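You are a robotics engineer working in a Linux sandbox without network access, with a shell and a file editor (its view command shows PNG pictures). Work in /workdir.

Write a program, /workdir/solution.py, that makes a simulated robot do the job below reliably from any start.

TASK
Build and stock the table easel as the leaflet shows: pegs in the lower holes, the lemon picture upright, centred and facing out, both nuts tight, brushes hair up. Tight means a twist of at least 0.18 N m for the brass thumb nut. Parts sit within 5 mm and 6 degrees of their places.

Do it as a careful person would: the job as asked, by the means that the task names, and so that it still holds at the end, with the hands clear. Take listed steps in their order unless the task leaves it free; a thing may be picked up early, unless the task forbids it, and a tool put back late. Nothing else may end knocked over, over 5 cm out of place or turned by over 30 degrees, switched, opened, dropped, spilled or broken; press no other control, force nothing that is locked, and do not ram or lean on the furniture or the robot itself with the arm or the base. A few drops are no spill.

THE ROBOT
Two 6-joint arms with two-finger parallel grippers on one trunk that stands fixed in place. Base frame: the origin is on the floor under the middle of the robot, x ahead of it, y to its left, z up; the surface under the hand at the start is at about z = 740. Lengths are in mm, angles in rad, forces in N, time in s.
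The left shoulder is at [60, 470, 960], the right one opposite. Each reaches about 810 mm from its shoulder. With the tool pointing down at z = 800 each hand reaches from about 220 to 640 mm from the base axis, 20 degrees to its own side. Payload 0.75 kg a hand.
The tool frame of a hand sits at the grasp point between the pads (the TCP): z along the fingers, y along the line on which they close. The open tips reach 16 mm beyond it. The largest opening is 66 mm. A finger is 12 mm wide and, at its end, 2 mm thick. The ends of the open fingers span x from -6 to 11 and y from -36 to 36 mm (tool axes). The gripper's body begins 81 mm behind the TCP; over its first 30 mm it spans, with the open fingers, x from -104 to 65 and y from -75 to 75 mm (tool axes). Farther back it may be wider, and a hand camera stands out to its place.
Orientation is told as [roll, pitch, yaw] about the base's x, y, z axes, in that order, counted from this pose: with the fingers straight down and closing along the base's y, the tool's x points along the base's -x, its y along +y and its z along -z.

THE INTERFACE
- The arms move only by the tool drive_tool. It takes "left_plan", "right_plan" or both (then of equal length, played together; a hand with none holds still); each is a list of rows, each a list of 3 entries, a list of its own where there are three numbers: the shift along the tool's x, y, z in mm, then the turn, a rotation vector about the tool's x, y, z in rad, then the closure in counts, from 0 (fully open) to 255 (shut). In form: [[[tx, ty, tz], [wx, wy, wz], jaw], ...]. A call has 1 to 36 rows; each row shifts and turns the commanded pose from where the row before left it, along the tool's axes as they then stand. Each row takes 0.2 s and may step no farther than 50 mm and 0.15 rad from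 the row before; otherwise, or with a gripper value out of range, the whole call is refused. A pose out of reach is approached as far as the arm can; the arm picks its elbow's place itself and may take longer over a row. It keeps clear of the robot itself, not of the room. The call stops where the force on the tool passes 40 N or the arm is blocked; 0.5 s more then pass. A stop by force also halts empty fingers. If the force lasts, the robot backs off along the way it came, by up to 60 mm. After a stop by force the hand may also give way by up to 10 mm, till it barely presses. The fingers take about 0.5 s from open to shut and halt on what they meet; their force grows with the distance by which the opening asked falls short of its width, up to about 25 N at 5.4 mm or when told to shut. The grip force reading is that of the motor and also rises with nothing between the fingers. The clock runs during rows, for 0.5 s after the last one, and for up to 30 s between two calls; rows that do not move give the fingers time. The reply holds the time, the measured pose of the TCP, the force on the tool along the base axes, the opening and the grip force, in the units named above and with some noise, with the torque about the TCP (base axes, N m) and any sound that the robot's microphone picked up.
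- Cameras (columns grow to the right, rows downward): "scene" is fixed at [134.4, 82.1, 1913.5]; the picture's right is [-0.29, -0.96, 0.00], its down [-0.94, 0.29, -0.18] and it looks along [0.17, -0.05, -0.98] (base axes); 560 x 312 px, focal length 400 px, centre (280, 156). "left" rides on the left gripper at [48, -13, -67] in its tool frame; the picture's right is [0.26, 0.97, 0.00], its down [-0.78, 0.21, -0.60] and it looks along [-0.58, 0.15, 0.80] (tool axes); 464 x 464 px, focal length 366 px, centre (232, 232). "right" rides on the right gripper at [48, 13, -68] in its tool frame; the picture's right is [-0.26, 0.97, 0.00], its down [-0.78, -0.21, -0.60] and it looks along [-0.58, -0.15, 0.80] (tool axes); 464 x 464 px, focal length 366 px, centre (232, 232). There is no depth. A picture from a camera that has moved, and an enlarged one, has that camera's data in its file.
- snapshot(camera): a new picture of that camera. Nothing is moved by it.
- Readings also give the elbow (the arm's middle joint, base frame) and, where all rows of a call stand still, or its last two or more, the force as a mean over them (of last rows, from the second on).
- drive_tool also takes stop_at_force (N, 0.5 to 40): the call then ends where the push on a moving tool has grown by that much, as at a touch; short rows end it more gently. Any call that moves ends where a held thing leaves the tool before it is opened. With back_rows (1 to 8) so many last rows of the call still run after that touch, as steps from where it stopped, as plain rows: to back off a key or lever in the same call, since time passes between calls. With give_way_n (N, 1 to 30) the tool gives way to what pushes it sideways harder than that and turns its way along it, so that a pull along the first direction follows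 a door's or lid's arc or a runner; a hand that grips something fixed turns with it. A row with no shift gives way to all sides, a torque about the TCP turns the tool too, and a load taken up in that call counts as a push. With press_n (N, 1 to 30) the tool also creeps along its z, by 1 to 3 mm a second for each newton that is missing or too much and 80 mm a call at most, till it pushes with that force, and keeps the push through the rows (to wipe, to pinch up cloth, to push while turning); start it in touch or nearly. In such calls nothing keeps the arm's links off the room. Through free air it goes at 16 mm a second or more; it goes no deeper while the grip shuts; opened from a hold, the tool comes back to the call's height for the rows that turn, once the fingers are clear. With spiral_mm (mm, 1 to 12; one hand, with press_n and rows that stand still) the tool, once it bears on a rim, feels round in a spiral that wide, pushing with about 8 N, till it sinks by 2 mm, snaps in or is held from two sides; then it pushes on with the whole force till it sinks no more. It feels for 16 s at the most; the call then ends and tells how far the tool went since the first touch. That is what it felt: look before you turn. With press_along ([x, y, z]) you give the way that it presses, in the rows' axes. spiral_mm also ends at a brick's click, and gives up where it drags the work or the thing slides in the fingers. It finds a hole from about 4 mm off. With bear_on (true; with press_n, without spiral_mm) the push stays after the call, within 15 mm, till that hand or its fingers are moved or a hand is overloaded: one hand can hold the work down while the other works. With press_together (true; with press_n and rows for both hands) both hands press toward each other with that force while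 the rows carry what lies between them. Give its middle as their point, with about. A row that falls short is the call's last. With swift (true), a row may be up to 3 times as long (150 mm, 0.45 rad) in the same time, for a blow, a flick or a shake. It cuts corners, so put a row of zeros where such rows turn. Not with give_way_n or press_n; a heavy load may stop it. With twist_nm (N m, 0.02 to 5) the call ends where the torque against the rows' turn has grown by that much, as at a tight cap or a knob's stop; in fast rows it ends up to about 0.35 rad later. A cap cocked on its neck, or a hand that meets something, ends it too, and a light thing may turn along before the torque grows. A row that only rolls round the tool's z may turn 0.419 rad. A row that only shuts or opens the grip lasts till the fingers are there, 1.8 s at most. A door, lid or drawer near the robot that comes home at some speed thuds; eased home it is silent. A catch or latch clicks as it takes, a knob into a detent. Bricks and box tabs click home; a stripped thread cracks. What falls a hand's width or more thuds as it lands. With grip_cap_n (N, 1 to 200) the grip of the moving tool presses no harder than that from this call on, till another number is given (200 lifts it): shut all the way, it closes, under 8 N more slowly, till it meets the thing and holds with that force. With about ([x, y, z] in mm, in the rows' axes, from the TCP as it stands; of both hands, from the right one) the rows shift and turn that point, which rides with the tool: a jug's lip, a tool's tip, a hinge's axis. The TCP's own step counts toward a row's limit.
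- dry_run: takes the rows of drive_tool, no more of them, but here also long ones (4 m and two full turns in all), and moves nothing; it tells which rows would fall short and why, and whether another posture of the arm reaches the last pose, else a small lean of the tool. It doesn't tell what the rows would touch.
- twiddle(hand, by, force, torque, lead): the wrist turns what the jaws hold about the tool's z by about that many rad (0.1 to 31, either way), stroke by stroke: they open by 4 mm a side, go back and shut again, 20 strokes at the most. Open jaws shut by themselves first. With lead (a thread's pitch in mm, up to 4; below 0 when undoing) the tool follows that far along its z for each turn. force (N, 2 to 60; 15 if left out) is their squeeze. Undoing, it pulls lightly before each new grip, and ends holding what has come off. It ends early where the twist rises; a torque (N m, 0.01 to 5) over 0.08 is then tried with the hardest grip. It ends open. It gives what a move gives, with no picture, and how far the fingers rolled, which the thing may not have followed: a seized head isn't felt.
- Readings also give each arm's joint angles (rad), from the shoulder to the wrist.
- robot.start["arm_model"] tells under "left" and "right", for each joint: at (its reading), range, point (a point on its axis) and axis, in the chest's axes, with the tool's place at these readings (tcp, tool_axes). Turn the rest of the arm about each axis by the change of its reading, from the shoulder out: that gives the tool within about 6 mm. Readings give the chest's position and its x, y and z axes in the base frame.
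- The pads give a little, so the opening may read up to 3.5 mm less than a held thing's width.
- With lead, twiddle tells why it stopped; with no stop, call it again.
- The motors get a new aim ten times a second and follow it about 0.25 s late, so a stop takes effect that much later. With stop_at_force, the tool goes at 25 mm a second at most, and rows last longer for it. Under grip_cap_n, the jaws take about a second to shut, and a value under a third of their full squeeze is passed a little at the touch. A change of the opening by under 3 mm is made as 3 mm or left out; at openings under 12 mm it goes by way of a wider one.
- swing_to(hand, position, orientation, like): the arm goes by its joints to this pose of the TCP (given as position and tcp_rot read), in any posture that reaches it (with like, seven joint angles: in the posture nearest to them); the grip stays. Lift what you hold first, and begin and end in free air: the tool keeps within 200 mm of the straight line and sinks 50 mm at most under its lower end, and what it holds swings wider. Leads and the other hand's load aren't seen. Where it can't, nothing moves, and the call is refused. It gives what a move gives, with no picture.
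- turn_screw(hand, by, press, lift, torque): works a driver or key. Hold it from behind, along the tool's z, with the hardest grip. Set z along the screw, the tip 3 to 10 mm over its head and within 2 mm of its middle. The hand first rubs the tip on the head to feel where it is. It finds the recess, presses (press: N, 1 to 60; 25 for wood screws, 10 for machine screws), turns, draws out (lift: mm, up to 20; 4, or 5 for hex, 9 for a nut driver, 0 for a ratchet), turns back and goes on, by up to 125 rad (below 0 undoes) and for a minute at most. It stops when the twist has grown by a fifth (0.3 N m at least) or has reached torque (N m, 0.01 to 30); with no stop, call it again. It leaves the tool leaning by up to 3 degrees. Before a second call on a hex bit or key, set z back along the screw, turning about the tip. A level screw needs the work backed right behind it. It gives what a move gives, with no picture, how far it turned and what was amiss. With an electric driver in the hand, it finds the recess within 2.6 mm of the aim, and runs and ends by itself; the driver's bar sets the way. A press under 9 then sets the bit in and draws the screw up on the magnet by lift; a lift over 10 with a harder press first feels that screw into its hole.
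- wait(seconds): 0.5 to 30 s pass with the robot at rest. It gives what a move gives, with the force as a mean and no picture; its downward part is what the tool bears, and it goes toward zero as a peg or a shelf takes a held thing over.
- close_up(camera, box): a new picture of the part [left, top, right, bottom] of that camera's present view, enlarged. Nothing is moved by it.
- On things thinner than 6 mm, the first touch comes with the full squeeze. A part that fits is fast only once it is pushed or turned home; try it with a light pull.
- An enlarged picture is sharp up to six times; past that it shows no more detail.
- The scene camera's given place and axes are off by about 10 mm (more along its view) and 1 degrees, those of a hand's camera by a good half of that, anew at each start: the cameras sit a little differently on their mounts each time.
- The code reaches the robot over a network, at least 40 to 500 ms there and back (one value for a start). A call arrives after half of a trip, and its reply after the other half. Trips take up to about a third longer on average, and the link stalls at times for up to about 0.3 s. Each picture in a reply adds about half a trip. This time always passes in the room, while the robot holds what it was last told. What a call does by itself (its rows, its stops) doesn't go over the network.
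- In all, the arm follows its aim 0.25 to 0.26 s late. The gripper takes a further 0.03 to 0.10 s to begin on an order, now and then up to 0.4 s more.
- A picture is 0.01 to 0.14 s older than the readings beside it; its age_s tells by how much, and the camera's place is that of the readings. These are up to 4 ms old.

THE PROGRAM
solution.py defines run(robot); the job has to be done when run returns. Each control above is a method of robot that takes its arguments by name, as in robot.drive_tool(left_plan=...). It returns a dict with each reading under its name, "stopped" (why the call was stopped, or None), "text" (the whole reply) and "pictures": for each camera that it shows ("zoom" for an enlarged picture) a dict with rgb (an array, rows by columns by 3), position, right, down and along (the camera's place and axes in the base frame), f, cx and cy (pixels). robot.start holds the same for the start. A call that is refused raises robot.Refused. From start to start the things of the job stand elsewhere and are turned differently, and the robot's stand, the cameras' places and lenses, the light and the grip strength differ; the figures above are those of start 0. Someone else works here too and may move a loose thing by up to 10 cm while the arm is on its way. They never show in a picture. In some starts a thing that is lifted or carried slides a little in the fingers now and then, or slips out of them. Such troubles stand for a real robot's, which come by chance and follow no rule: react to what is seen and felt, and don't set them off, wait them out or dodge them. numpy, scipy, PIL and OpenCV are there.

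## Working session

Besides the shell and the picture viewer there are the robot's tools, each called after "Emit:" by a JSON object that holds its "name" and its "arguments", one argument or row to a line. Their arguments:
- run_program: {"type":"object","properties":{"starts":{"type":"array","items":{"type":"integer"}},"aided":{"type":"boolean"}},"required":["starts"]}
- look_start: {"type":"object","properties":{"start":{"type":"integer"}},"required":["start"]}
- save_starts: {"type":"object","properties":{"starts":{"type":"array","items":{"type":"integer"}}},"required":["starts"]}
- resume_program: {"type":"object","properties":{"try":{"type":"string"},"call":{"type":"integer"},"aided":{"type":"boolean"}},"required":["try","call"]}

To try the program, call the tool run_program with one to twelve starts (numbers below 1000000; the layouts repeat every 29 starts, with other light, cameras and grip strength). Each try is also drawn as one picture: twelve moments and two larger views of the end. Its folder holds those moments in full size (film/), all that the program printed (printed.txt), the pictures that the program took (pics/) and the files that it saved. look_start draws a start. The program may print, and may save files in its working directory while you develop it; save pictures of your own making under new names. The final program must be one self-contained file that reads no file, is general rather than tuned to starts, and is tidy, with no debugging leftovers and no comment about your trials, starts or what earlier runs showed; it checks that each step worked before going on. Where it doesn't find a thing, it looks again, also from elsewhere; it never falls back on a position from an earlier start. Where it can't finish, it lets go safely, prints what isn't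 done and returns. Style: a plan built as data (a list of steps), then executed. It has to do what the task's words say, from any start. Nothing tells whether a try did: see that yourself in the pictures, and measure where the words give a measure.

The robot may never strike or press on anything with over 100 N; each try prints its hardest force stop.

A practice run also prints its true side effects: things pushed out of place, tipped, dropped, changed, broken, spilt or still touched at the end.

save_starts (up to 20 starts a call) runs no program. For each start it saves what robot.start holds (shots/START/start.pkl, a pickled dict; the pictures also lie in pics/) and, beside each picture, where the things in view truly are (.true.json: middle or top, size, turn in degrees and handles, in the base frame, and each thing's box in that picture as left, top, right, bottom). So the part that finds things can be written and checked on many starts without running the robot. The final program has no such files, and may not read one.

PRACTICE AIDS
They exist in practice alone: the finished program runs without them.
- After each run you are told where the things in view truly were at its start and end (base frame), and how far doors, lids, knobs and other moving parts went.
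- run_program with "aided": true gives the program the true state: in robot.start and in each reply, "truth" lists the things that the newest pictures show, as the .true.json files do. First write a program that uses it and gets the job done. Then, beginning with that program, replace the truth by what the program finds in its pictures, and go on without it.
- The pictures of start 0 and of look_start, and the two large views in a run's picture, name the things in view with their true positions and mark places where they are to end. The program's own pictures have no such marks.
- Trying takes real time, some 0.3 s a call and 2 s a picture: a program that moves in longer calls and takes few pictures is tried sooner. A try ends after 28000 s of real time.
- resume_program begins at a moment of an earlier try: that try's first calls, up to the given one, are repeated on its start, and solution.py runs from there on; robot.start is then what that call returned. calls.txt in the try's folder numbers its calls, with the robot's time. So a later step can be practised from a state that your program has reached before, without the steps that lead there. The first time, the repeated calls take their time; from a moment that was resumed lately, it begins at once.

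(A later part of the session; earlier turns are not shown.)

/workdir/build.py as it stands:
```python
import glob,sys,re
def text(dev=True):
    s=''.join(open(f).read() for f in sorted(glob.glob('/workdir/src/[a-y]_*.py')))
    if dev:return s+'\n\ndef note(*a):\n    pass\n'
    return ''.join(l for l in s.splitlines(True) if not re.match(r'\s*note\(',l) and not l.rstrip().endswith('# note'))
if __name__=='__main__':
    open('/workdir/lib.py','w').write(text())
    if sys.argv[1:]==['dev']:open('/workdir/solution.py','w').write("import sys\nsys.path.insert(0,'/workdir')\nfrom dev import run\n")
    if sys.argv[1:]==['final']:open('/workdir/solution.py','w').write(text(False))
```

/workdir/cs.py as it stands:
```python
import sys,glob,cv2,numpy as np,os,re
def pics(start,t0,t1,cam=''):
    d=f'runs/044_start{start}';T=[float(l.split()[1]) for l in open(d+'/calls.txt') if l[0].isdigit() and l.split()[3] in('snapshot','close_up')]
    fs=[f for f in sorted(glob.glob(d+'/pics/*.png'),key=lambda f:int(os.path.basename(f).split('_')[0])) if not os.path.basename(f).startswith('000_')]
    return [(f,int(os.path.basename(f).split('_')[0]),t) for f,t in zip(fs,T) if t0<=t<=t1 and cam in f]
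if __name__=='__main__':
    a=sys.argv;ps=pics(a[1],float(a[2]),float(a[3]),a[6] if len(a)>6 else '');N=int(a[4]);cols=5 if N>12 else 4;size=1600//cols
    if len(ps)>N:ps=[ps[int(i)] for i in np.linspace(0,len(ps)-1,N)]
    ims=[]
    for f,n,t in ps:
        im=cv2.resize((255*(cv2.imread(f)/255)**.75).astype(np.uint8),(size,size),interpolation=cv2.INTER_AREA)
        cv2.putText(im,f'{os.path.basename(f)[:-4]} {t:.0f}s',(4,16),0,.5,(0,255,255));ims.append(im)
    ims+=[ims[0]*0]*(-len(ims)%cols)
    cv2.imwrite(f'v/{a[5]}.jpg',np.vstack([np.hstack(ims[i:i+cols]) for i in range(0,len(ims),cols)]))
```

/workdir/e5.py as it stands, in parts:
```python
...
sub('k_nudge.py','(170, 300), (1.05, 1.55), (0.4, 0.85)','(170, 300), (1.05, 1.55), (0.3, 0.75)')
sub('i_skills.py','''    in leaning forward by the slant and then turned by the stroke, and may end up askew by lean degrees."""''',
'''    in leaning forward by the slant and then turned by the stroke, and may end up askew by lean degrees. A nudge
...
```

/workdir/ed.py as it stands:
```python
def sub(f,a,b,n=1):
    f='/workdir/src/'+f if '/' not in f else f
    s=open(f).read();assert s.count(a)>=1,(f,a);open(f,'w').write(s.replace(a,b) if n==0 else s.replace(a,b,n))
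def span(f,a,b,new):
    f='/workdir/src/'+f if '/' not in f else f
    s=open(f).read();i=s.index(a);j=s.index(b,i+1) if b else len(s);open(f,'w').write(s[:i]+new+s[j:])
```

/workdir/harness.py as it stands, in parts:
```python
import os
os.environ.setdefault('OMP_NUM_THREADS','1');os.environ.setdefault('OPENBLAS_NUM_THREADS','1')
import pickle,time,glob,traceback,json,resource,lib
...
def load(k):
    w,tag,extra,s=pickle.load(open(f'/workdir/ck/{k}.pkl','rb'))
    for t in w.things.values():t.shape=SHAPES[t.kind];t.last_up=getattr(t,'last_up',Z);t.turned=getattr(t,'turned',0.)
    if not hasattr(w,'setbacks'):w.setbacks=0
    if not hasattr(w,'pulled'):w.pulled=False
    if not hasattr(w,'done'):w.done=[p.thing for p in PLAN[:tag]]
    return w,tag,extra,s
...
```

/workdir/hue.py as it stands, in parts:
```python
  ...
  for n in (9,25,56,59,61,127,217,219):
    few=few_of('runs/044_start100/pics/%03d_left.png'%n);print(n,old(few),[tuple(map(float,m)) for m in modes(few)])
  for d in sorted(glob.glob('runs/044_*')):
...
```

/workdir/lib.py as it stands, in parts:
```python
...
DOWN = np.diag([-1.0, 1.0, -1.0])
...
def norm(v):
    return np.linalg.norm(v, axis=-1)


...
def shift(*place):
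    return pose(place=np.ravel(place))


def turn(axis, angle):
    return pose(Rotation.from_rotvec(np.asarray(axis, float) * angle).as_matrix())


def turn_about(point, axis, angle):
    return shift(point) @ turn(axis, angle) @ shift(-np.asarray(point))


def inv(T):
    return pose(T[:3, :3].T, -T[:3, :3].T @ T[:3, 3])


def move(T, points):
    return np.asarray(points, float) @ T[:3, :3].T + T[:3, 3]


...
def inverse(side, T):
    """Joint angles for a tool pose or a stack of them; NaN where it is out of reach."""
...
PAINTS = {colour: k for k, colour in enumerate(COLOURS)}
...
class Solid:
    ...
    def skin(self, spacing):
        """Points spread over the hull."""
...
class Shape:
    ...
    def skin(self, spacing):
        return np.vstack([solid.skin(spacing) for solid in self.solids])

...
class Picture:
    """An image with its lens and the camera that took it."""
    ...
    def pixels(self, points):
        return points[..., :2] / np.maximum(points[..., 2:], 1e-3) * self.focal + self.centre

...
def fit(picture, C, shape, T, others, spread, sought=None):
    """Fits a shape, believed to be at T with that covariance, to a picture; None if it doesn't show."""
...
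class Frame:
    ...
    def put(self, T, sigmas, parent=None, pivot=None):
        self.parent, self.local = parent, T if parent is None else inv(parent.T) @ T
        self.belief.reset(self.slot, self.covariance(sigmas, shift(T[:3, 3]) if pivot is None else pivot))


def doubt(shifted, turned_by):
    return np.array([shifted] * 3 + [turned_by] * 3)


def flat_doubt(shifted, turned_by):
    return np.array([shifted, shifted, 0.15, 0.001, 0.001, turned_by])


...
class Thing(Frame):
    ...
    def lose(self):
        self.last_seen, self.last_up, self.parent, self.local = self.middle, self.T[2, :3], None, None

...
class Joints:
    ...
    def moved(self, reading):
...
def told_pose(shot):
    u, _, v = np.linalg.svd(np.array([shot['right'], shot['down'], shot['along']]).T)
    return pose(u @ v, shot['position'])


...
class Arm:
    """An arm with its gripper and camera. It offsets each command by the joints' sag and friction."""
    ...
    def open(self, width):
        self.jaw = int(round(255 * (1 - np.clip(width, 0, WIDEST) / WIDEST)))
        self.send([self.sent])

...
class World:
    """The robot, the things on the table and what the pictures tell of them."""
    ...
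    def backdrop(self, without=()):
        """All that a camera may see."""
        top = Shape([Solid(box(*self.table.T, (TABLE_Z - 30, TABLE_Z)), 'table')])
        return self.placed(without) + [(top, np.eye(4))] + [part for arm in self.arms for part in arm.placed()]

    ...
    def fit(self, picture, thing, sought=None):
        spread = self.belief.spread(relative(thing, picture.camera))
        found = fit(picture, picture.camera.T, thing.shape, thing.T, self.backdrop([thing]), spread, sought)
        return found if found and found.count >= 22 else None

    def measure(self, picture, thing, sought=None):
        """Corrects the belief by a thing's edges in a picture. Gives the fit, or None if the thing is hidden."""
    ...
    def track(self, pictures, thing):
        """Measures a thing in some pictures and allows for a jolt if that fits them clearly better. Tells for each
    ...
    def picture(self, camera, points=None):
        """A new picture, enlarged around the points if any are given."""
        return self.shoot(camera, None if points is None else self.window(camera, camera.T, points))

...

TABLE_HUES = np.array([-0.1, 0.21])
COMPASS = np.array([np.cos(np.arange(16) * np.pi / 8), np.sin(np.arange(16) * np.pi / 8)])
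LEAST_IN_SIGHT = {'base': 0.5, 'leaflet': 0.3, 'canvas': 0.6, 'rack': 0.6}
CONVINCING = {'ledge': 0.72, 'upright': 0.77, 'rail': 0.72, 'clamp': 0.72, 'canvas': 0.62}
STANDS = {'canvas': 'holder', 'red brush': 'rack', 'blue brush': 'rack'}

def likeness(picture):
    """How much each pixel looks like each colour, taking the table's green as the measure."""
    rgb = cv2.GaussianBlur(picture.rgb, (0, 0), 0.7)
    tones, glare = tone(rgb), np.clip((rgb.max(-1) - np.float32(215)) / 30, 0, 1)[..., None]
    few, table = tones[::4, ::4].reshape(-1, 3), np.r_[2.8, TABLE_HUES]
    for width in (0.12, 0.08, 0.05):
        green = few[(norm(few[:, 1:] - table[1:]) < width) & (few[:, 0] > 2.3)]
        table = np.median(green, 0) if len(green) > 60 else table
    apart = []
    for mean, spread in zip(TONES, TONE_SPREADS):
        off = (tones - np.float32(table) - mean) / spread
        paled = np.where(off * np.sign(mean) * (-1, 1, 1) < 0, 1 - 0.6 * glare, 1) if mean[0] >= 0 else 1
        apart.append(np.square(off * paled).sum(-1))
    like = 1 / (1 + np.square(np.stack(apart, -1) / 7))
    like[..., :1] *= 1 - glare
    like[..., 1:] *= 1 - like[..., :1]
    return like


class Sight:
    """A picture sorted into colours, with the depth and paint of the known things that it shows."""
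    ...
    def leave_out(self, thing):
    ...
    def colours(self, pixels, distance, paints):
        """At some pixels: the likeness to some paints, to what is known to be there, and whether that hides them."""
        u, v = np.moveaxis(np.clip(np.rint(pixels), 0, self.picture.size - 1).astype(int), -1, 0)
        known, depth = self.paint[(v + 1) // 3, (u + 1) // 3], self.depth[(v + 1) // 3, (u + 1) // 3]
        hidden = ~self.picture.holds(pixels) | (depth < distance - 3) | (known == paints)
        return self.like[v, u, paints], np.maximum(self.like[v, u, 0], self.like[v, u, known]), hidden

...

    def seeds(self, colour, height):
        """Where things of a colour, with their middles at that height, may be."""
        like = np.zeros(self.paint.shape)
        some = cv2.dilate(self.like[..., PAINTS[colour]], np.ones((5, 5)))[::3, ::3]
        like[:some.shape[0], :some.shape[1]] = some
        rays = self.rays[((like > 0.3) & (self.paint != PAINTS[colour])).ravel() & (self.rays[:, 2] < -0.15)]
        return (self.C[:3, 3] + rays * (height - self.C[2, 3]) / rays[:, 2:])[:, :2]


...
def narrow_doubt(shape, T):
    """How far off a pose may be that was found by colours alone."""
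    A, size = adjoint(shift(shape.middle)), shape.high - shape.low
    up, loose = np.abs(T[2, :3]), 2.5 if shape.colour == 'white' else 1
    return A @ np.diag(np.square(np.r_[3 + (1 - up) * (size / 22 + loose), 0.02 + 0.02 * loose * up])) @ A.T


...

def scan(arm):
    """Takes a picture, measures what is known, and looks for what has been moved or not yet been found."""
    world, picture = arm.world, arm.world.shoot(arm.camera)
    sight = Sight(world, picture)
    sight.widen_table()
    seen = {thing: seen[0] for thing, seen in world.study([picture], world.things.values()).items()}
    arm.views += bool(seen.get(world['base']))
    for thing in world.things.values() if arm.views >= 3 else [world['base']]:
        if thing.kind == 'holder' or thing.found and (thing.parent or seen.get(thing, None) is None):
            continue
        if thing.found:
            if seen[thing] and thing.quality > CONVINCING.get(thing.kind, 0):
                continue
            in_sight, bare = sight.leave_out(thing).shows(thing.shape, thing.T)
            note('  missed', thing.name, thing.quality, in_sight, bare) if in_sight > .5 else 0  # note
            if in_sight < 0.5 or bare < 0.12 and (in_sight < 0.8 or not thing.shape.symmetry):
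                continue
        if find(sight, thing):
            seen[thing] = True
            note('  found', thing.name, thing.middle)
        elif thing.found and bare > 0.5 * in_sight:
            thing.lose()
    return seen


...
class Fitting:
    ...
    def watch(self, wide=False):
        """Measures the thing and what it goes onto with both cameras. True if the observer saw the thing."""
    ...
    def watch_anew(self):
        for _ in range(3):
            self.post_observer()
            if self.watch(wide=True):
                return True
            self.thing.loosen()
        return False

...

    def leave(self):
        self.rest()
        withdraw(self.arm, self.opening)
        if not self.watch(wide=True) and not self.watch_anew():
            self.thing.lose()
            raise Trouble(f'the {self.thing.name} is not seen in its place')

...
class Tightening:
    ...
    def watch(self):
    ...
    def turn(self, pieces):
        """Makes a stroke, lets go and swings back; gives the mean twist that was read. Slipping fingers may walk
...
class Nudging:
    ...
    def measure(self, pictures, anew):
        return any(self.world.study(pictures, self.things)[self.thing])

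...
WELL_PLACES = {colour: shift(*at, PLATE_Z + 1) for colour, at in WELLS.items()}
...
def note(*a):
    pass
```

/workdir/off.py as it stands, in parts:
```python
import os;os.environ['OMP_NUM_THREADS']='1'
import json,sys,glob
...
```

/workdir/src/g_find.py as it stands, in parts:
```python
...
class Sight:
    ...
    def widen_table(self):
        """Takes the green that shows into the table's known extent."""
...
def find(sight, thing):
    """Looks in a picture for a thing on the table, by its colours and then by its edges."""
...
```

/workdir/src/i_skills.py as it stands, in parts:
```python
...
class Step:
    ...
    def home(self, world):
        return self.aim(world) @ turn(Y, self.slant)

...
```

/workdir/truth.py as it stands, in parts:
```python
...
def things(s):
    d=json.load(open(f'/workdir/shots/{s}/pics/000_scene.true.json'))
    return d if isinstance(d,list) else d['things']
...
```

```bash
cd /workdir; cat src/k_nudge.py | sed -n 1,224p
```

```text
# ---------------------------------------------------------------- nudging things into their places

FINGERTIPS = np.array([3.7, 0.0, 16.0])
NOSE = np.vstack([box((-5.2, 5.2), (-1.5, 1.5), (0,)), box((-8, 8), (-5, 5), (-8,))])


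def touching(tools, point, way):
    """Tool poses shifted so that the shut fingers, going along a way, just touch a point."""
    tools, lead = tools.copy(), (way @ tools[..., :3, :3] @ NOSE.T).max(-1)
    tools[..., :3, 3] = point - lead[..., None] * way - tools[..., :3, :3] @ FINGERTIPS
    return tools


def nudging_postures(arm, start, end, way):
    """Pairs of postures, the easiest first, in which shut fingers push along a way at two points."""
    angles = arm.world.random.uniform((-np.pi, 0, -np.pi), (np.pi, 1.5, np.pi), (3000, 3))
    tools = swing(Z, way) @ hinge(2, angles[:, 0]) @ hinge(1, angles[:, 1]) @ hinge(2, angles[:, 2])
    pairs = np.stack([inverse(arm.side, touching(tools, point, way)) for point in (start, end)], 1)
    room = slack(pairs).min(1)
    order = np.argsort(-np.minimum(room, 0.3) - 0.4 * np.minimum(np.cos(angles[:, 1]), 0.8))
    return pairs[order[room[order] > 0.05][:400]]


class Nudging:
    """Shut fingers push a thing that is more than FINE mm out of its place back there, and FIRM mm beyond where it
    meets a stop. Each kind tells by its line which spot is pushed, where that is to go, and along which way."""
    FINE, FIRM = 2.5, 3.0
    DISTANCES, SLANTS, FACING = (280, 460), (0.5, 1.5), (0.5, 1.0)

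    def __init__(self, world, step):
        self.world, self.step, self.thing = world, step, world[step.thing]
        self.things = [world[name] for name in ('base', *step.posts, 'ledge', step.thing)]

    @property
    def easel(self):
        return self.world['base'].T @ EASEL

    @property
    def offset(self):
        spot, goal, way = self.line()
        return (goal - spot) @ way

    def loosen(self):
        self.thing.play = self.thing.covariance([0.5, 3, 1, 0.006, 0.025, 0.01], self.thing.T)
        self.thing.loosen()

    def measure(self, pictures, anew):
        return any(self.world.study(pictures, self.things)[self.thing])

    def watch(self, arm, anew=False):
        pictures = [self.world.picture(arm.camera)]
        if self.thing.shape.radius < 40 and norm(arm.camera.T[:3, 3] - self.thing.middle) > 150:
            pictures.append(self.world.picture(arm.camera, self.thing.middle + box(*[(-40, 40)] * 3)))
        seen = self.measure(pictures, anew)
        note('  nudge sees', seen, [each.quality for each in self.things], self.offset, gap(self.step.home(self.world), self.thing.T) * (1, 1, 1, 57, 57, 57))
        return seen

    def view(self):
        """Measures the thing from the front."""
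        world = self.world
        self.loosen()
        for side in (1, 1, -1, 1):
            arm = nearer_arm(world, side * self.thing.middle)
            postures = viewpoints(arm, self.thing.middle, self.DISTANCES, self.SLANTS, 12000)
            facing = (forward(arm.side, postures) @ arm.camera.local)[:, :3, 2] @ self.easel[:3, 0]
            postures = postures[(facing > self.FACING[0]) & (facing < self.FACING[1])]
            if take_best_view(arm, postures, self.thing, {world['base']: self.line()[0]}) and self.watch(arm, True):
                return
            if world['base'].quality < SEEN:
                world['base'].loosen()
                scan_from(arm, world['base'].middle, (330, 480))
        raise Trouble(f'the {self.thing.name} is not seen on the easel')

    def approach(self):
        """Brings the shut fingers of the handier arm before the spot."""
        world, (spot, goal, way) = self.world, self.line()
        for arm in sorted(world.arms, key=lambda arm: norm(shoulder(arm.side) - spot + 400 * way)):
            pairs = nudging_postures(arm, spot - 16 * way, goal, way)
            pairs = pairs[arm_clearance(arm, pairs[:, 1], world.placed([self.thing]), 0) > 2]
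            park(world.other(arm))
            arm.open(0)
            if reach_any(arm, pairs[arm_clearance(arm, pairs[:, 0], world.obstacles(arm), 0) > 8, 0], 8):
                return arm
        raise Trouble(f'the {self.thing.name} cannot be pushed')

    def push(self, beyond):
        arm, way = self.approach(), self.line()[2]
        start = arm.T
        self.watch(arm)
        spot, goal, _ = self.line()
        arm.settle(touching(start, spot - 4 * way, way), -7 * way)
        note('  nudge', arm.name, start[:3, 2] @ way, 'from', spot, 'to', goal, gap(arm.T, touching(start, spot - 4 * way, way)), arm.wrench[0])
        arm.go(touching(start, goal + beyond * way, way), 2, touching=True)
        note('  pushed', gap(arm.T, touching(start, goal, way))[:3] @ arm.T[:3, :3].T @ self.easel[:3, :3], arm.wrench[0])
        arm.go(start, 6)
        self.thing.local = inv(self.thing.parent.T) @ self.step.home(self.world)
        self.world['base'].loosen(0.3)

    def run(self):
        self.view()
        for pushes, more in enumerate((1, 1.3, 1.6, 2)):
            if self.offset > self.FINE or pushes + self.world.setbacks < self.step.pushes:
                self.push(more * self.FIRM)
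                self.view()
        if self.offset > self.FINE + 1.5:
            raise Trouble(f'the {self.thing.name} does not go to its place')


class Leaning(Nudging):
    """The canvas may stay standing on the ledge instead of falling back, and would then bar the clamp."""

    def line(self):
        spot, way = move(self.thing.T, (-8, 0, 115)), self.easel[:3, 0]
        posts = np.mean(self.step.on_posts(self.world, 115)[1], 0)
        return spot, spot + ((posts - spot) @ way - 23) * way, way


class Centring(Nudging):
    """The canvas creeps along the ledge while the nuts are turned."""
    FINE, FIRM = 2.2, 0.0

    def line(self):
        off = np.mean([move(inv(middle), self.thing.middle)[1] for middle in (self.world['ledge'].T, self.easel)])
        spot, way = move(self.thing.T, (-1, np.sign(off) * 90, 50)), -np.sign(off) * self.easel[:3, 1]
        return spot, spot + abs(off) * way, way


class Homing(Nudging):
    """A peg may work its way out while the nuts are turned, and then droops under the ledge and would jam if it
    were pushed. So it is gripped by its end, lifted into line with its hole and slid in before it is pushed."""
    FINE, FIRM, DEPTH, OPENING = 2.6, 2.0, 7.0, 34.0
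    DISTANCES, SLANTS, FACING = (170, 300), (1.05, 1.55), (0.3, 0.75)

    def line(self):
        return move(self.thing.T, 46 * Z), move(self.step.home(self.world), 46 * Z), self.easel[:3, 0]

    def suppose(self, out):
        """Takes the peg to be about that far out."""
        pivot = self.step.home(self.world) @ shift(0, 0, 9 + out / 2)
        self.thing.put(pivot @ turn(Y, -0.05 - 0.016 * out) @ shift(0, 0, out / 2 - 9),
                       [0.8, 0.6, 1.5, 0.03 + 0.006 * out, 0.035, 0.001], self.world['base'], pivot)
        self.thing.play = self.thing.covariance([0.3, 0.3, 1, 0.02, 0.02, 0.001], pivot)

    def loosen(self):
        ledge, post = self.world['ledge'], self.world[self.step.posts[0]]
        post.put(self.easel @ shift(0, POSTS[post.name], 0), [0.2, 0.2, 0.3, 0.01, 0.01, 0.015], self.world['base'])
        post.play = post.covariance([0.2, 0.2, 0.3, 0.008, 0.008, 0.01], post.T)
        ledge.play = ledge.covariance([0.5, 0.3, 1.2, 0.008, 0.015, 0.004], ledge.T)
        ledge.loosen()
        self.suppose(3)

    def measure(self, pictures, anew):
        world, peg, qualities = self.world, self.thing, {}
        world.study(pictures, self.things[:-1])
        for out in range(0, 16, 3) if anew else ():
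            self.suppose(out)
            found = world.fit(pictures[-1], peg)
            qualities[out] = found.quality if found else 0
        if anew:
            self.suppose(max(qualities, key=qualities.get))
        note('    outs', list(qualities.values()))
        return any(world.track(pictures, peg)) and peg.quality > 0.57 and max(world['base'].quality, world['ledge'].quality) > SEEN

    def reaching(self, T, depth):
        """The easel's axes, just over the axis of a peg at T and that far in from its end."""
        return pose(self.easel[:3, :3], move(T, (46 - depth) * Z)) @ shift(0, 0, 0.8)

    def approach(self):
        """Brings an open hand before the peg. Gives the arm, the tool's pose from the upper corner of its
        fingertips, and how far short of home the ledge would stop that hand with the peg in its grip."""
        world, choices = self.world, []
        obstacles = world.placed([self.thing, world['ledge']]) + [(PLATFORM, np.eye(4))]
        for arm, pitch, (roll, corner, taper) in itertools.product(
                world.arms, np.arange(0, 1.1, 0.05), ((0, -1.5, 0.38), (np.pi, 9, 0.28))):
            hand = turn(Y, np.pi / 2 + pitch) @ turn(Z, roll) @ shift(-corner, 0, -16)
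            short = max(self.DEPTH + 1 - 5.3 / np.tan(pitch + taper), 0)
            tools = [self.reaching(T, self.DEPTH) @ hand for T in (self.thing.T, self.step.home(world))]
            postures = inverse(arm.side, np.array([backed(tools[0], 35), *tools]))
            room = slack(postures).min()
            if room > 0.02 and arm_clearance(arm, postures, obstacles, self.OPENING).min() > 4:
                choices.append((short - 14 * min(room, 0.25) + world.random.uniform(0, 0.5 + world.setbacks), arm, hand, short))
        if not choices:
            raise Trouble(f'the {self.thing.name} cannot be reached')
        _, arm, hand, short = min(choices, key=lambda choice: choice[0])
        park(world.other(arm))
        arm.open(self.OPENING)
        travel_to(arm, backed(self.reaching(self.thing.T, self.DEPTH) @ hand, 35))
        note('  grip', arm.name, short, hand[:3, 2], hand[2, 0])
        return arm, hand, short

    def slide(self, arm, goal, beyond):
        """Takes the tool to a goal in short moves, which make up for how far the arm gives way sideways."""
        way, lead, before = self.easel[:3, 0], np.zeros(3), np.inf
        for k in range(7):
            error = goal[:3, 3] - arm.T[:3, 3]
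            ahead = error @ way
            aside = error - ahead * way
            note('    slide', error @ self.easel[:3, :3], lead, arm.wrench[0], arm.width)
            if ahead < 0.5 - beyond / 2 or k > 1 and ahead > before - 0.4 and (ahead < 2 or k > 4):
                break
            lead, before = np.clip(lead + 0.6 * aside * (k > 0), -6, 6), ahead
            advance = min(ahead + beyond, 2.5 if norm(aside) > 5 and not k else 5 + k / 2)
            arm.go(shift(lead + (advance - ahead) * way) @ goal, 2.5, touching=True)

    def push(self, beyond):
        arm, hand, short = self.approach()
        self.watch(arm)
        home, back = self.step.home(self.world), -6 * arm.T[:3, 2]
        try:
            if self.offset > max(short + 2, 4.5):
                arm.settle(self.reaching(self.thing.T, self.DEPTH) @ hand, back)
                arm.shut(10)
                note('  gripped', arm.width, gap(arm.T, self.reaching(self.thing.T, self.DEPTH) @ hand))
                if 9 < arm.width < 17:
                    self.slide(arm, self.reaching(home, self.DEPTH - short) @ hand, 0.5 if short else beyond)
            else:
                arm.open(0)
                arm.settle(shift(0, 0, 1) @ self.reaching(self.thing.T, -3) @ hand, back)
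                self.slide(arm, shift(0, 0, -1.5) @ self.reaching(home, 0) @ hand, beyond)
        finally:
            withdraw(arm, self.OPENING if arm.width > 5 else 0)
        self.world['base'].loosen(0.2)
```

```bash
cd /workdir; python3 build.py; cp lib.py lib_old.py; python3 - <<'E'
from ed import *
sub('g_find.py',"TABLE_HUES = np.array([-0.1, 0.21])\n","TABLE_HUES = np.array([-0.09, 0.24])\nCASTS = np.array([(0.55, 0.835), (1.9, -1.25)]) / 0.22  # cameras differ mostly from warm to cool\n")
sub('g_find.py',"""    for width in (0.12, 0.08, 0.05):
        green = few[(norm(few[:, 1:] - table[1:]) < width) & (few[:, 0] > 2.3)]
""","""    for gauge in (CASTS, *(np.eye(2) / width for width in (0.1, 0.07, 0.05))):
        green = few[(norm((few[:, 1:] - table[1:]) @ gauge.T) < 1) & (few[:, 0] > 2.3)]
""")
sub('g_find.py','''    def seeds(self, colour, height):''','''    def tinted(self, thing):
        """Whether a thing's own colour shows where it is believed to be."""
        body = thing.shape.solids[0]
        seen = move(inv(self.C) @ thing.T, body.middle + 0.8 * (body.skin(body.radius / 5) - body.middle))
        like, _, hidden = self.colours(self.picture.pixels(seen), norm(seen), PAINTS[body.colour])
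        note('tinted', thing.name, (~hidden).sum(), (like * ~hidden).sum() / max((~hidden).sum(), 1))
        return (~hidden).sum() >= 10 and like[~hidden].mean() > 0.55

    def seeds(self, colour, height):''')
sub('g_find.py','''def scan(arm):''','''def turn_round(world, picture, thing):
    """Takes a lying thing to lie end for end if its edges then fit a picture clearly better."""
    ways = thing.T, turn_about(move(thing.T, thing.shape.solids[0].middle), Z, np.pi) @ thing.T
    kept, other = (fit(picture, picture.camera.T, thing.shape, T, world.backdrop([thing]), narrow_doubt(thing.shape, T) / 4)
                   for T in ways)
    note('   ways', thing.name, kept and kept.quality, other and other.quality, other and other.count)
    if kept and other and other.count >= 60 and other.quality > max(kept.quality + 0.07, CONVINCING[thing.kind]):
        thing.put(other.T, flat_doubt(20, 0.1))
        world.measure(picture, thing, narrow_doubt(thing.shape, other.T) / 9)


def scan(arm):''')
sub('g_find.py','''        if thing.found:
            if seen[thing] and thing.quality >''','''        if thing.found:
            if thing.kind in TWO_ENDED and thing.quality < 0.93:
                turn_round(world, picture, thing)
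            if seen[thing] and thing.quality >''')
sub('g_find.py',"STANDS = {","TWO_ENDED = ('upright', 'ledge', 'clamp')\nSTANDS = {")
sub('i_skills.py','''        if not self.watch(wide=True) and not self.watch_anew():
            self.thing.lose()
''','''        if not (self.watch(wide=True) or self.tinted() or self.watch_anew() or self.tinted()):
            self.thing.lose()
''')
sub('i_skills.py','''    def leave(self):''','''    def tinted(self):
        return Sight(self.world, self.world.picture(self.observer.camera)).leave_out(self.thing).tinted(self.thing)

    def leave(self):''')
E
python3 - <<'E'
import sys;sys.path.insert(0,'/workdir')
from ed import *
sub('i_skills.py',"self.watch(wide=True) or self.tinted() or self.watch_anew() or self.tinted()","self.watch(wide=True) or self.watch_anew() or self.tinted()")
E
python3 build.py; cat > sv.py <<'E'
import os;os.environ['OMP_NUM_THREADS']='1';os.environ['OPENBLAS_NUM_THREADS']='1'
import sys,json,glob,pickle,importlib,time
lib=importlib.import_module(os.environ.get('LIB','lib'));globals().update(vars(lib))
from cs import pics
np.set_printoptions(precision=2,suppress=True,linewidth=200)
def shot(f):
    j=json.load(open(f[:-3]+'json'));j['rgb']=cv2.imread(f)[...,::-1].copy();return j
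class R:pass
def world_for(start):
    r=R();r.start=pickle.load(open('shots/0/start.pkl','rb'));w=World(r)
    for c in('left','right'):
        s=shot(f'runs/044_start{start}/pics/000_{c}.png');w.lenses[c]=Picture(None,s['rgb'],s['f'],(s['cx'],s['cy']))
    w.mount={a.name:a.camera.local.copy() for a in w.arms};return w
def place(w,f,name):
    s=shot(f);a=[a for a in w.arms if a.name==name][0]
    q=inverse(a.side,told_pose(s)@inv(w.mount[name]))
    if np.abs(q-a.joints.reading).max()>1e-3:a.joints.moved(q)
    return a,Picture(a.camera,s['rgb'],s['f'],(s['cx'],s['cy']))
def fmt(a):return '%.2f'%a if isinstance(a,(float,np.floating)) else str(a)
def replay(start,t1,verbose=('ways','found')):
    w=world_for(start);cur=[0]
    lib.note=lambda *a:print(cur[0],*map(fmt,a)) if isinstance(a[0],str) and a[0].strip() in verbose else None
    for f,n,t in pics(start,0,t1):
        if 'zoom' in f:continue
        cur[0]=n;a,p=place(w,f,'left' if 'left' in f else 'right');o=w.other(a)
        if np.abs(o.joints.reading-Arm.PARKED).max()>.01:o.joints.moved(Arm.PARKED.copy())
        w.shoot=lambda camera,window=None:p
        scan(a)
        if all(t.found for t in w.things.values()):print('ALL at',n,t);break
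    print('missing',[t.name for t in w.things.values() if not t.found],w.table.ravel())
    print({t.name:t.T[:3,2].round(1).tolist() for t in w.things.values() if t.found and t.kind=='upright'})
    return w
if __name__=='__main__':replay(int(sys.argv[1]),float(sys.argv[2]))
E
(timeout 100 python3 sv.py 100 150 > v/100.txt 2>&1 & timeout 100 python3 sv.py 114 200 > v/114.txt 2>&1; wait); cat v/100.txt v/114.txt
```

```text
(no output)
```

```bash
cd /workdir; time (timeout 25 python3 -u -X faulthandler sv.py 100 40 2>&1 | tail -20); ps aux --sort=-%cpu | head -5
```

```text
USER       PID %CPU %MEM    VSZ   RSS TTY      STAT START   TIME COMMAND
root      8060  0.6  0.0      0     0 ?        I    10:57   4:02 [kdamond.0]
root         1  0.4  0.3  67968 15320 ?        S<Ll Dec23   5:46 /process_api --firecracker-init --addr 0.0.0.0:2024 --max-ws-buffer-size 32768 --block-local-connections --log-vsock-port 5002 --control-vsock-port 5001 --listen-vsock-port 2024 --tcp-readiness-only --auth-required
root     14454  0.0  0.0      0     0 ?        I    20:06   0:01 [kworker/0:2-mm_percpu_wq]
real	0m1.086s
user	0m0.989s
sys	0m0.074s
```

```bash
cd /workdir; sed -i "s/globals().update(vars(lib))/globals().update({k:v for k,v in vars(lib).items() if k[:2]!='__'})/" sv.py; (timeout 70 python3 -u sv.py 100 150 > v/100.txt 2>&1 & timeout 70 python3 -u sv.py 114 200 > v/114.txt 2>&1; wait); cat v/100.txt v/114.txt
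```

```text
9   found base [516.76  98.65 765.16]
16   found rail [450.6  452.01 746.9 ]
16   found green pot [406.32 119.37 759.99]
19   found nut 1 [329.13 147.86 747.99]
25   found cup [311.93  -7.43 768.  ]
34   found upright 1 [412.2  312.62 746.99]
37    ways upright 1 0.79 0.96 64
37   found peg 1 [ 494.65 -201.59  747.02]
43   found clamp [ 411.5  -139.22  749.78]
46   found rack [ 435.56 -278.7   751.99]
46    ways clamp 0.91 0.71 288
46   found yellow pot [ 352.59 -207.97  760.  ]
46   found peg 2 [ 425.13 -420.29  763.  ]
49   found canvas [ 565.75 -272.58  810.97]
49   found red brush [ 438.42 -339.19  819.17]
51    ways upright 1 0.29 None None
51    ways clamp 0.94 0.78 281
51   found blue brush [ 437.63 -298.26  819.25]
6   found base [521.61 103.34 765.16]
14   found upright 2 [475.81 307.59 746.97]
14   found yellow pot [384.71  42.01 759.99]
14   found green pot [352.03 -55.21 760.  ]
14   found peg 1 [393.79 102.24 763.  ]
17    ways upright 2 0.88 0.55 151
20    ways upright 2 0.70 0.54 252
23   found rack [ 466.97 -269.93  752.  ]
23   found upright 1 [477.15 378.99 746.96]
23    ways upright 2 0.86 0.69 419
23   found clamp [ 366.73 -142.62  749.78]
23   found cup [ 310.96 -362.9   768.01]
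23   found blue brush [ 466.18 -286.09  819.24]
23   found nut 1 [ 360.9  -262.52  748.  ]
32    ways upright 1 0.67 0.83 26
32    ways upright 2 0.76 0.69 92
35    ways clamp 0.91 0.67 150
38    ways upright 2 0.93 0.76 215
38    ways clamp 0.96 0.62 108
44   found canvas [ 664.92 -188.03  810.98]
44    ways clamp 0.95 0.64 163
44   found red brush [ 475.32 -342.18  819.21]
44   found peg 2 [ 568.6 -284.7  763. ]
47    ways clamp 0.68 0.52 192
49    ways clamp 0.75 0.58 299
49   found nut 2 [254.93 -30.97 747.99]
53    ways upright 1 0.77 0.69 392
53    ways upright 2 0.84 0.74 408
53   found rail [434.64 471.01 746.88]
56   found ledge [423.02 617.48 750.25]
56    ways upright 1 0.63 0.45 351
56    ways upright 2 0.95 0.65 303
58    ways ledge 0.88 0.12 379
58    ways upright 1 0.69 0.46 191
58    ways upright 2 0.80 0.50 182
61   found leaflet [740.5  343.37 873.06]
61    ways upright 1 0.87 0.64 366
61    ways upright 2 0.86 0.69 398
61    ways clamp 0.93 0.97 32
ALL at 61 136.3
missing [] [ 244.07 -510.24  873.63  705.9 ]
{'upright 1': [1.0, 0.1, -0.0], 'upright 2': [1.0, 0.0, -0.0]}
```

```bash
cd /workdir; python3 - <<'E'
from ed import *
sub('g_find.py',"if kept and other and other.count >= 60 and","if kept and other and min(kept.count, other.count) >= 130 and")
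E
python3 build.py; cat > t1.py <<'E'
from sv import *
lib.note=lambda *a:print(*map(fmt,a))
w=world_for(100);w.table=np.array([(250,-500.),(880,460)])
for n in(56,59,217):
    a,p=place(w,'runs/044_start100/pics/%03d_left.png'%n,'left');s=Sight(w,p);s.widen_table();print(n,w.table.ravel())
    w['ledge'].local=None;print(find(s,w['ledge']),w['ledge'].found and w['ledge'].middle)
w=world_for(111);w.table=np.array([(250,-500.),(880,460)])
w['base'].put(shift(514,0,740),flat_doubt(3,.01));w['green pot'].put(w['base'].T@WELL_PLACES['green'],doubt(1,.015),w['base'])
for n,c in(('1387_left','left'),('1389_right','right'),('1392_left','left'),('1398_left','left'),('1409_right','right'),('1413_right','right'),('1342_left','left')):
    a,p=place(w,'runs/044_start111/pics/%s.png'%n,c);w.track([p],w['base']);w.track([p],w['green pot'])
    print(n,w['base'].quality,w['green pot'].quality,Sight(w,p).leave_out(w['green pot']).tinted(w['green pot']))
E
cat > t2.py <<'E'
from sv import *
lib.note=lambda *a:print(*map(fmt,a))
for f,n,t in pics(114,296,440,'left'):
  if n in range(150,170) or n in (194,196):
    pass
for n in(194,196):
  for flipped in(0,1):
    w=world_for(114);w.table=np.array([(250,-500.),(880,700)])
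    a,p=place(w,'runs/044_start114/pics/%03d_left.png'%n,'left');a.width=45
    u=w['upright 2'];u.put(shift(483,381,747)@turn(Z,np.radians(8))@turn(Y,np.pi/2)@shift(0,0,-130.5),flat_doubt(3,.01))
    w.track([p],u);print(n,'locked',u.quality)
    if flipped:u.put(turn_about(move(u.T,u.shape.solids[0].middle),Z,np.pi)@u.T,flat_doubt(3,.02));w.track([p],u);print(' flipped',u.quality)
    turn_round(w,p,u);print('  ->',u.T[:3,2])
E
(timeout 40 python3 -u t1.py > v/100.txt 2>&1 & timeout 40 python3 -u t2.py > v/114.txt 2>&1; wait); cat v/100.txt v/114.txt; python3 cs.py 114 300 445 25 c left
```

```text
56 [ 250.   -500.    880.    712.78]
False False
59 [ 250.   -500.    880.    712.78]
False False
217 [ 250.   -500.    880.    712.78]
True [468.11 575.1  750.24]
tinted green pot 134 0.41
1387_left 0.7811298985990456 0.38926595078145365 False
    jolt green pot [np.float64(0.5505017029641541), np.float64(0.619791620497791)]
tinted green pot 264 0.92
1389_right 0.7053157631826288 0.699791620497791 True
    jolt green pot [0.48, np.float64(0.5413100633267877)]
tinted green pot 216 0.69
1392_left 0.6058882657494774 0.6213100633267876 True
tinted green pot 212 0.71
1398_left 0.5121042030135676 0.6955926335909979 True
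tinted green pot 199 0.78
1409_right 0.714368100416849 0.5663253610122767 True
tinted green pot 195 0.74
1413_right 0.7118811894606373 0.8014247538941938 True
tinted green pot 149 0.14
1342_left 0.34616121636730834 0.16966153779616167 False
194 locked 0.9460076142768429
   ways upright 2 0.95 0.62 287
  -> [0.99 0.14 0.  ]
194 locked 0.9460076142768429
 flipped 0.6198920067272218
   ways upright 2 0.62 0.95 405
  -> [0.99 0.14 0.  ]
196 locked 0.9946420278996936
   ways upright 2 0.99 0.59 297
  -> [0.99 0.14 0.  ]
196 locked 0.9946420278996936
 flipped 0.6095843165286903
   ways upright 2 0.61 0.99 351
  -> [0.99 0.14 0.  ]
```

View /workdir/v/c.jpg

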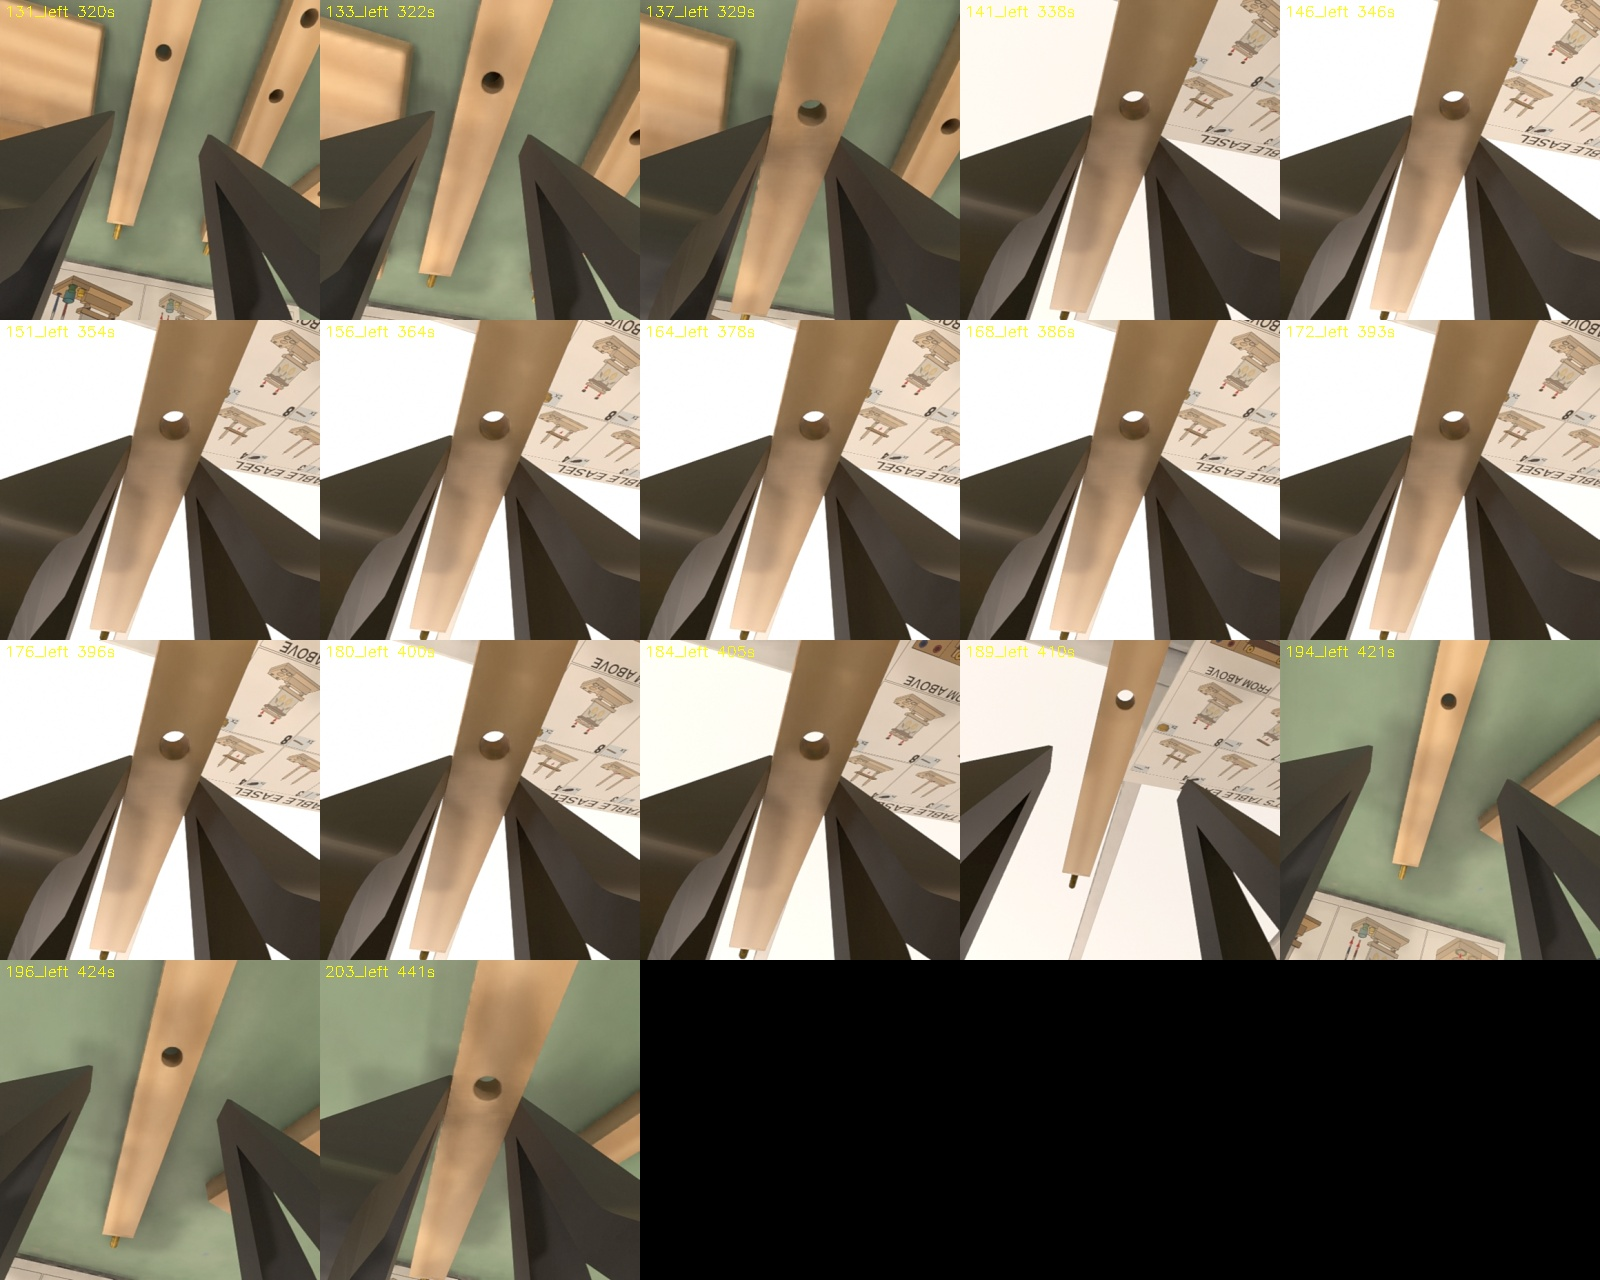

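```bash
cd /workdir; python3 - <<'E'
from ed import *
sub('g_find.py',"""        thing.put(other.T, flat_doubt(20, 0.1))
""","""        thing.put(other.T, flat_doubt(20, 0.1))
        thing.quality = other.quality
""")
span('i_skills.py',"        if not (self.watch(wide=True) or self.watch_anew() or self.tinted()):","            self.thing.lose()","""        if self.watch(wide=True) or self.watch_anew():
            return
        self.thing.put(self.step.home(self.world) @ self.spin, doubt(2, 0.03), self.world['base'])
        if not (self.watch(wide=True) or self.tinted()):
""")
E
python3 build.py; python3 - <<'E'
from sv import *
w=world_for(94)
for f,n,t in pics(94,740,985):
    if 'zoom' in f:continue
    c='left' if 'left' in f else 'right';T=told_pose(shot(f))@inv(w.mount[c])
    print(n,c,t,T[:3,3].round(1),np.degrees(Rotation.from_matrix(T[:3,:3]@DOWN).as_euler('xyz')).round(1))
E
python3 cs.py 94 855 980 30 d
```

```text
380 right 743.2 [ 504.4   78.9 1079.4] [ 62.8  28.9 -59.1]
383 left 744.6 [526.3 189.5 861.8] [12.3 44.4 98.9]
385 right 749.0 [ 504.4   79.  1079.4] [ 62.8  28.8 -59.1]
388 left 750.3 [522.2 188.8 840.8] [12.2 44.4 98.5]
391 right 755.3 [ 504.2   78.8 1079.6] [ 62.8  28.8 -59.1]
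394 left 756.6 [528.  222.  879.3] [11.6 44.5 97.9]
400 right 771.5 [ 654.7 -192.3  903. ] [-39.3  -5.1 116.3]
402 right 776.5 [ 587.1 -165.8  926. ] [-37.1  60.6 125.9]
405 right 781.6 [ 652.2 -190.4  904. ] [-39.5  -4.9 116.3]
407 right 785.5 [ 676.4 -174.4  868.1] [-38.9  -5.2 116.1]
414 right 803.7 [ 633.2 -188.6  895. ] [-24.4  -6.6 113.9]
417 right 812.5 [322.  -66.  957.3] [-1.8 -5.2 73.9]
420 left 819.0 [379.5 104.4 969.1] [-6.4 73.7 65.4]
422 left 821.7 [372.1  76.8 958.3] [-0.3 77.5 71.5]
427 left 829.2 [365.5  52.7 953.8] [ 0.2 77.8 72.7]
431 left 838.3 [504.5 175.5 977.1] [ 6.6 71.5 96.8]
435 right 845.2 [ 362.6  -21.4 1025.5] [-52.2  63.  134. ]
438 left 846.6 [505.2 175.9 976.8] [ 6.4 71.4 96.9]
441 right 855.5 [439.1 -54.4 956. ] [ 90.3  51.7 -18. ]
444 left 856.9 [505.3 176.3 977. ] [ 6.2 71.3 96.8]
451 left 875.2 [519.4 190.4 973.2] [-4.7 74.1 86.2]
460 left 895.1 [529.9 195.3 966.5] [-30.8  72.9  60.7]
462 right 900.0 [439.3 -53.9 956.5] [ 90.4  51.6 -18. ]
465 left 901.2 [533.3 196.1 964.9] [-30.   73.7  59.7]
467 right 906.0 [445.2 -22.2 917.9] [ 82.2  24.6 -14.7]
470 left 907.3 [533.6 196.1 965. ] [-30.1  73.6  59.6]
473 right 915.4 [599.  -57.5 933.3] [ -66.9   55.2 -165.5]
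476 left 916.6 [533.8 196.3 964.8] [-30.   73.6  59.7]
478 right 924.0 [600.  -58.1 933.6] [ -67.    55.2 -165.6]
481 left 925.4 [539.5 197.3 963.3] [-56.5  65.7  35.3]
483 right 933.3 [ 462.2  -44.7 1015.7] [-36.1  58.2 169.6]
486 left 934.6 [539.6 198.  963.1] [-56.5  65.7  35.3]
489 right 942.1 [ 444.5   63.  1035.7] [ 41.3  28.7 -64. ]
492 left 943.3 [539.7 198.6 962.9] [-56.4  65.7  35.4]
494 right 947.3 [427.2  64.4 999.4] [ 47.8  18.4 -49.2]
497 left 948.6 [540.  198.8 962.8] [-56.4  65.8  35.4]
500 right 953.6 [426.9  64.3 999.9] [ 47.8  18.4 -49.1]
503 left 955.0 [544.7 259.6 973.8] [-57.8  64.6  36.1]
505 right 960.1 [ 479.3  -14.2 1029.2] [44.2 19.1 -4.5]
508 left 961.5 [544.4 259.6 974. ] [-57.8  64.6  36.1]
510 right 968.2 [ 412.6   65.9 1094.1] [  33.5   49.8 -120.3]
513 left 969.4 [544.  259.5 974.4] [-57.8  64.7  36.1]
515 right 976.8 [ 457.4   68.2 1018.6] [ 37.9  23.3 -53.3]
518 left 978.0 [543.9 259.5 974.8] [-57.9  64.6  36.1]
```

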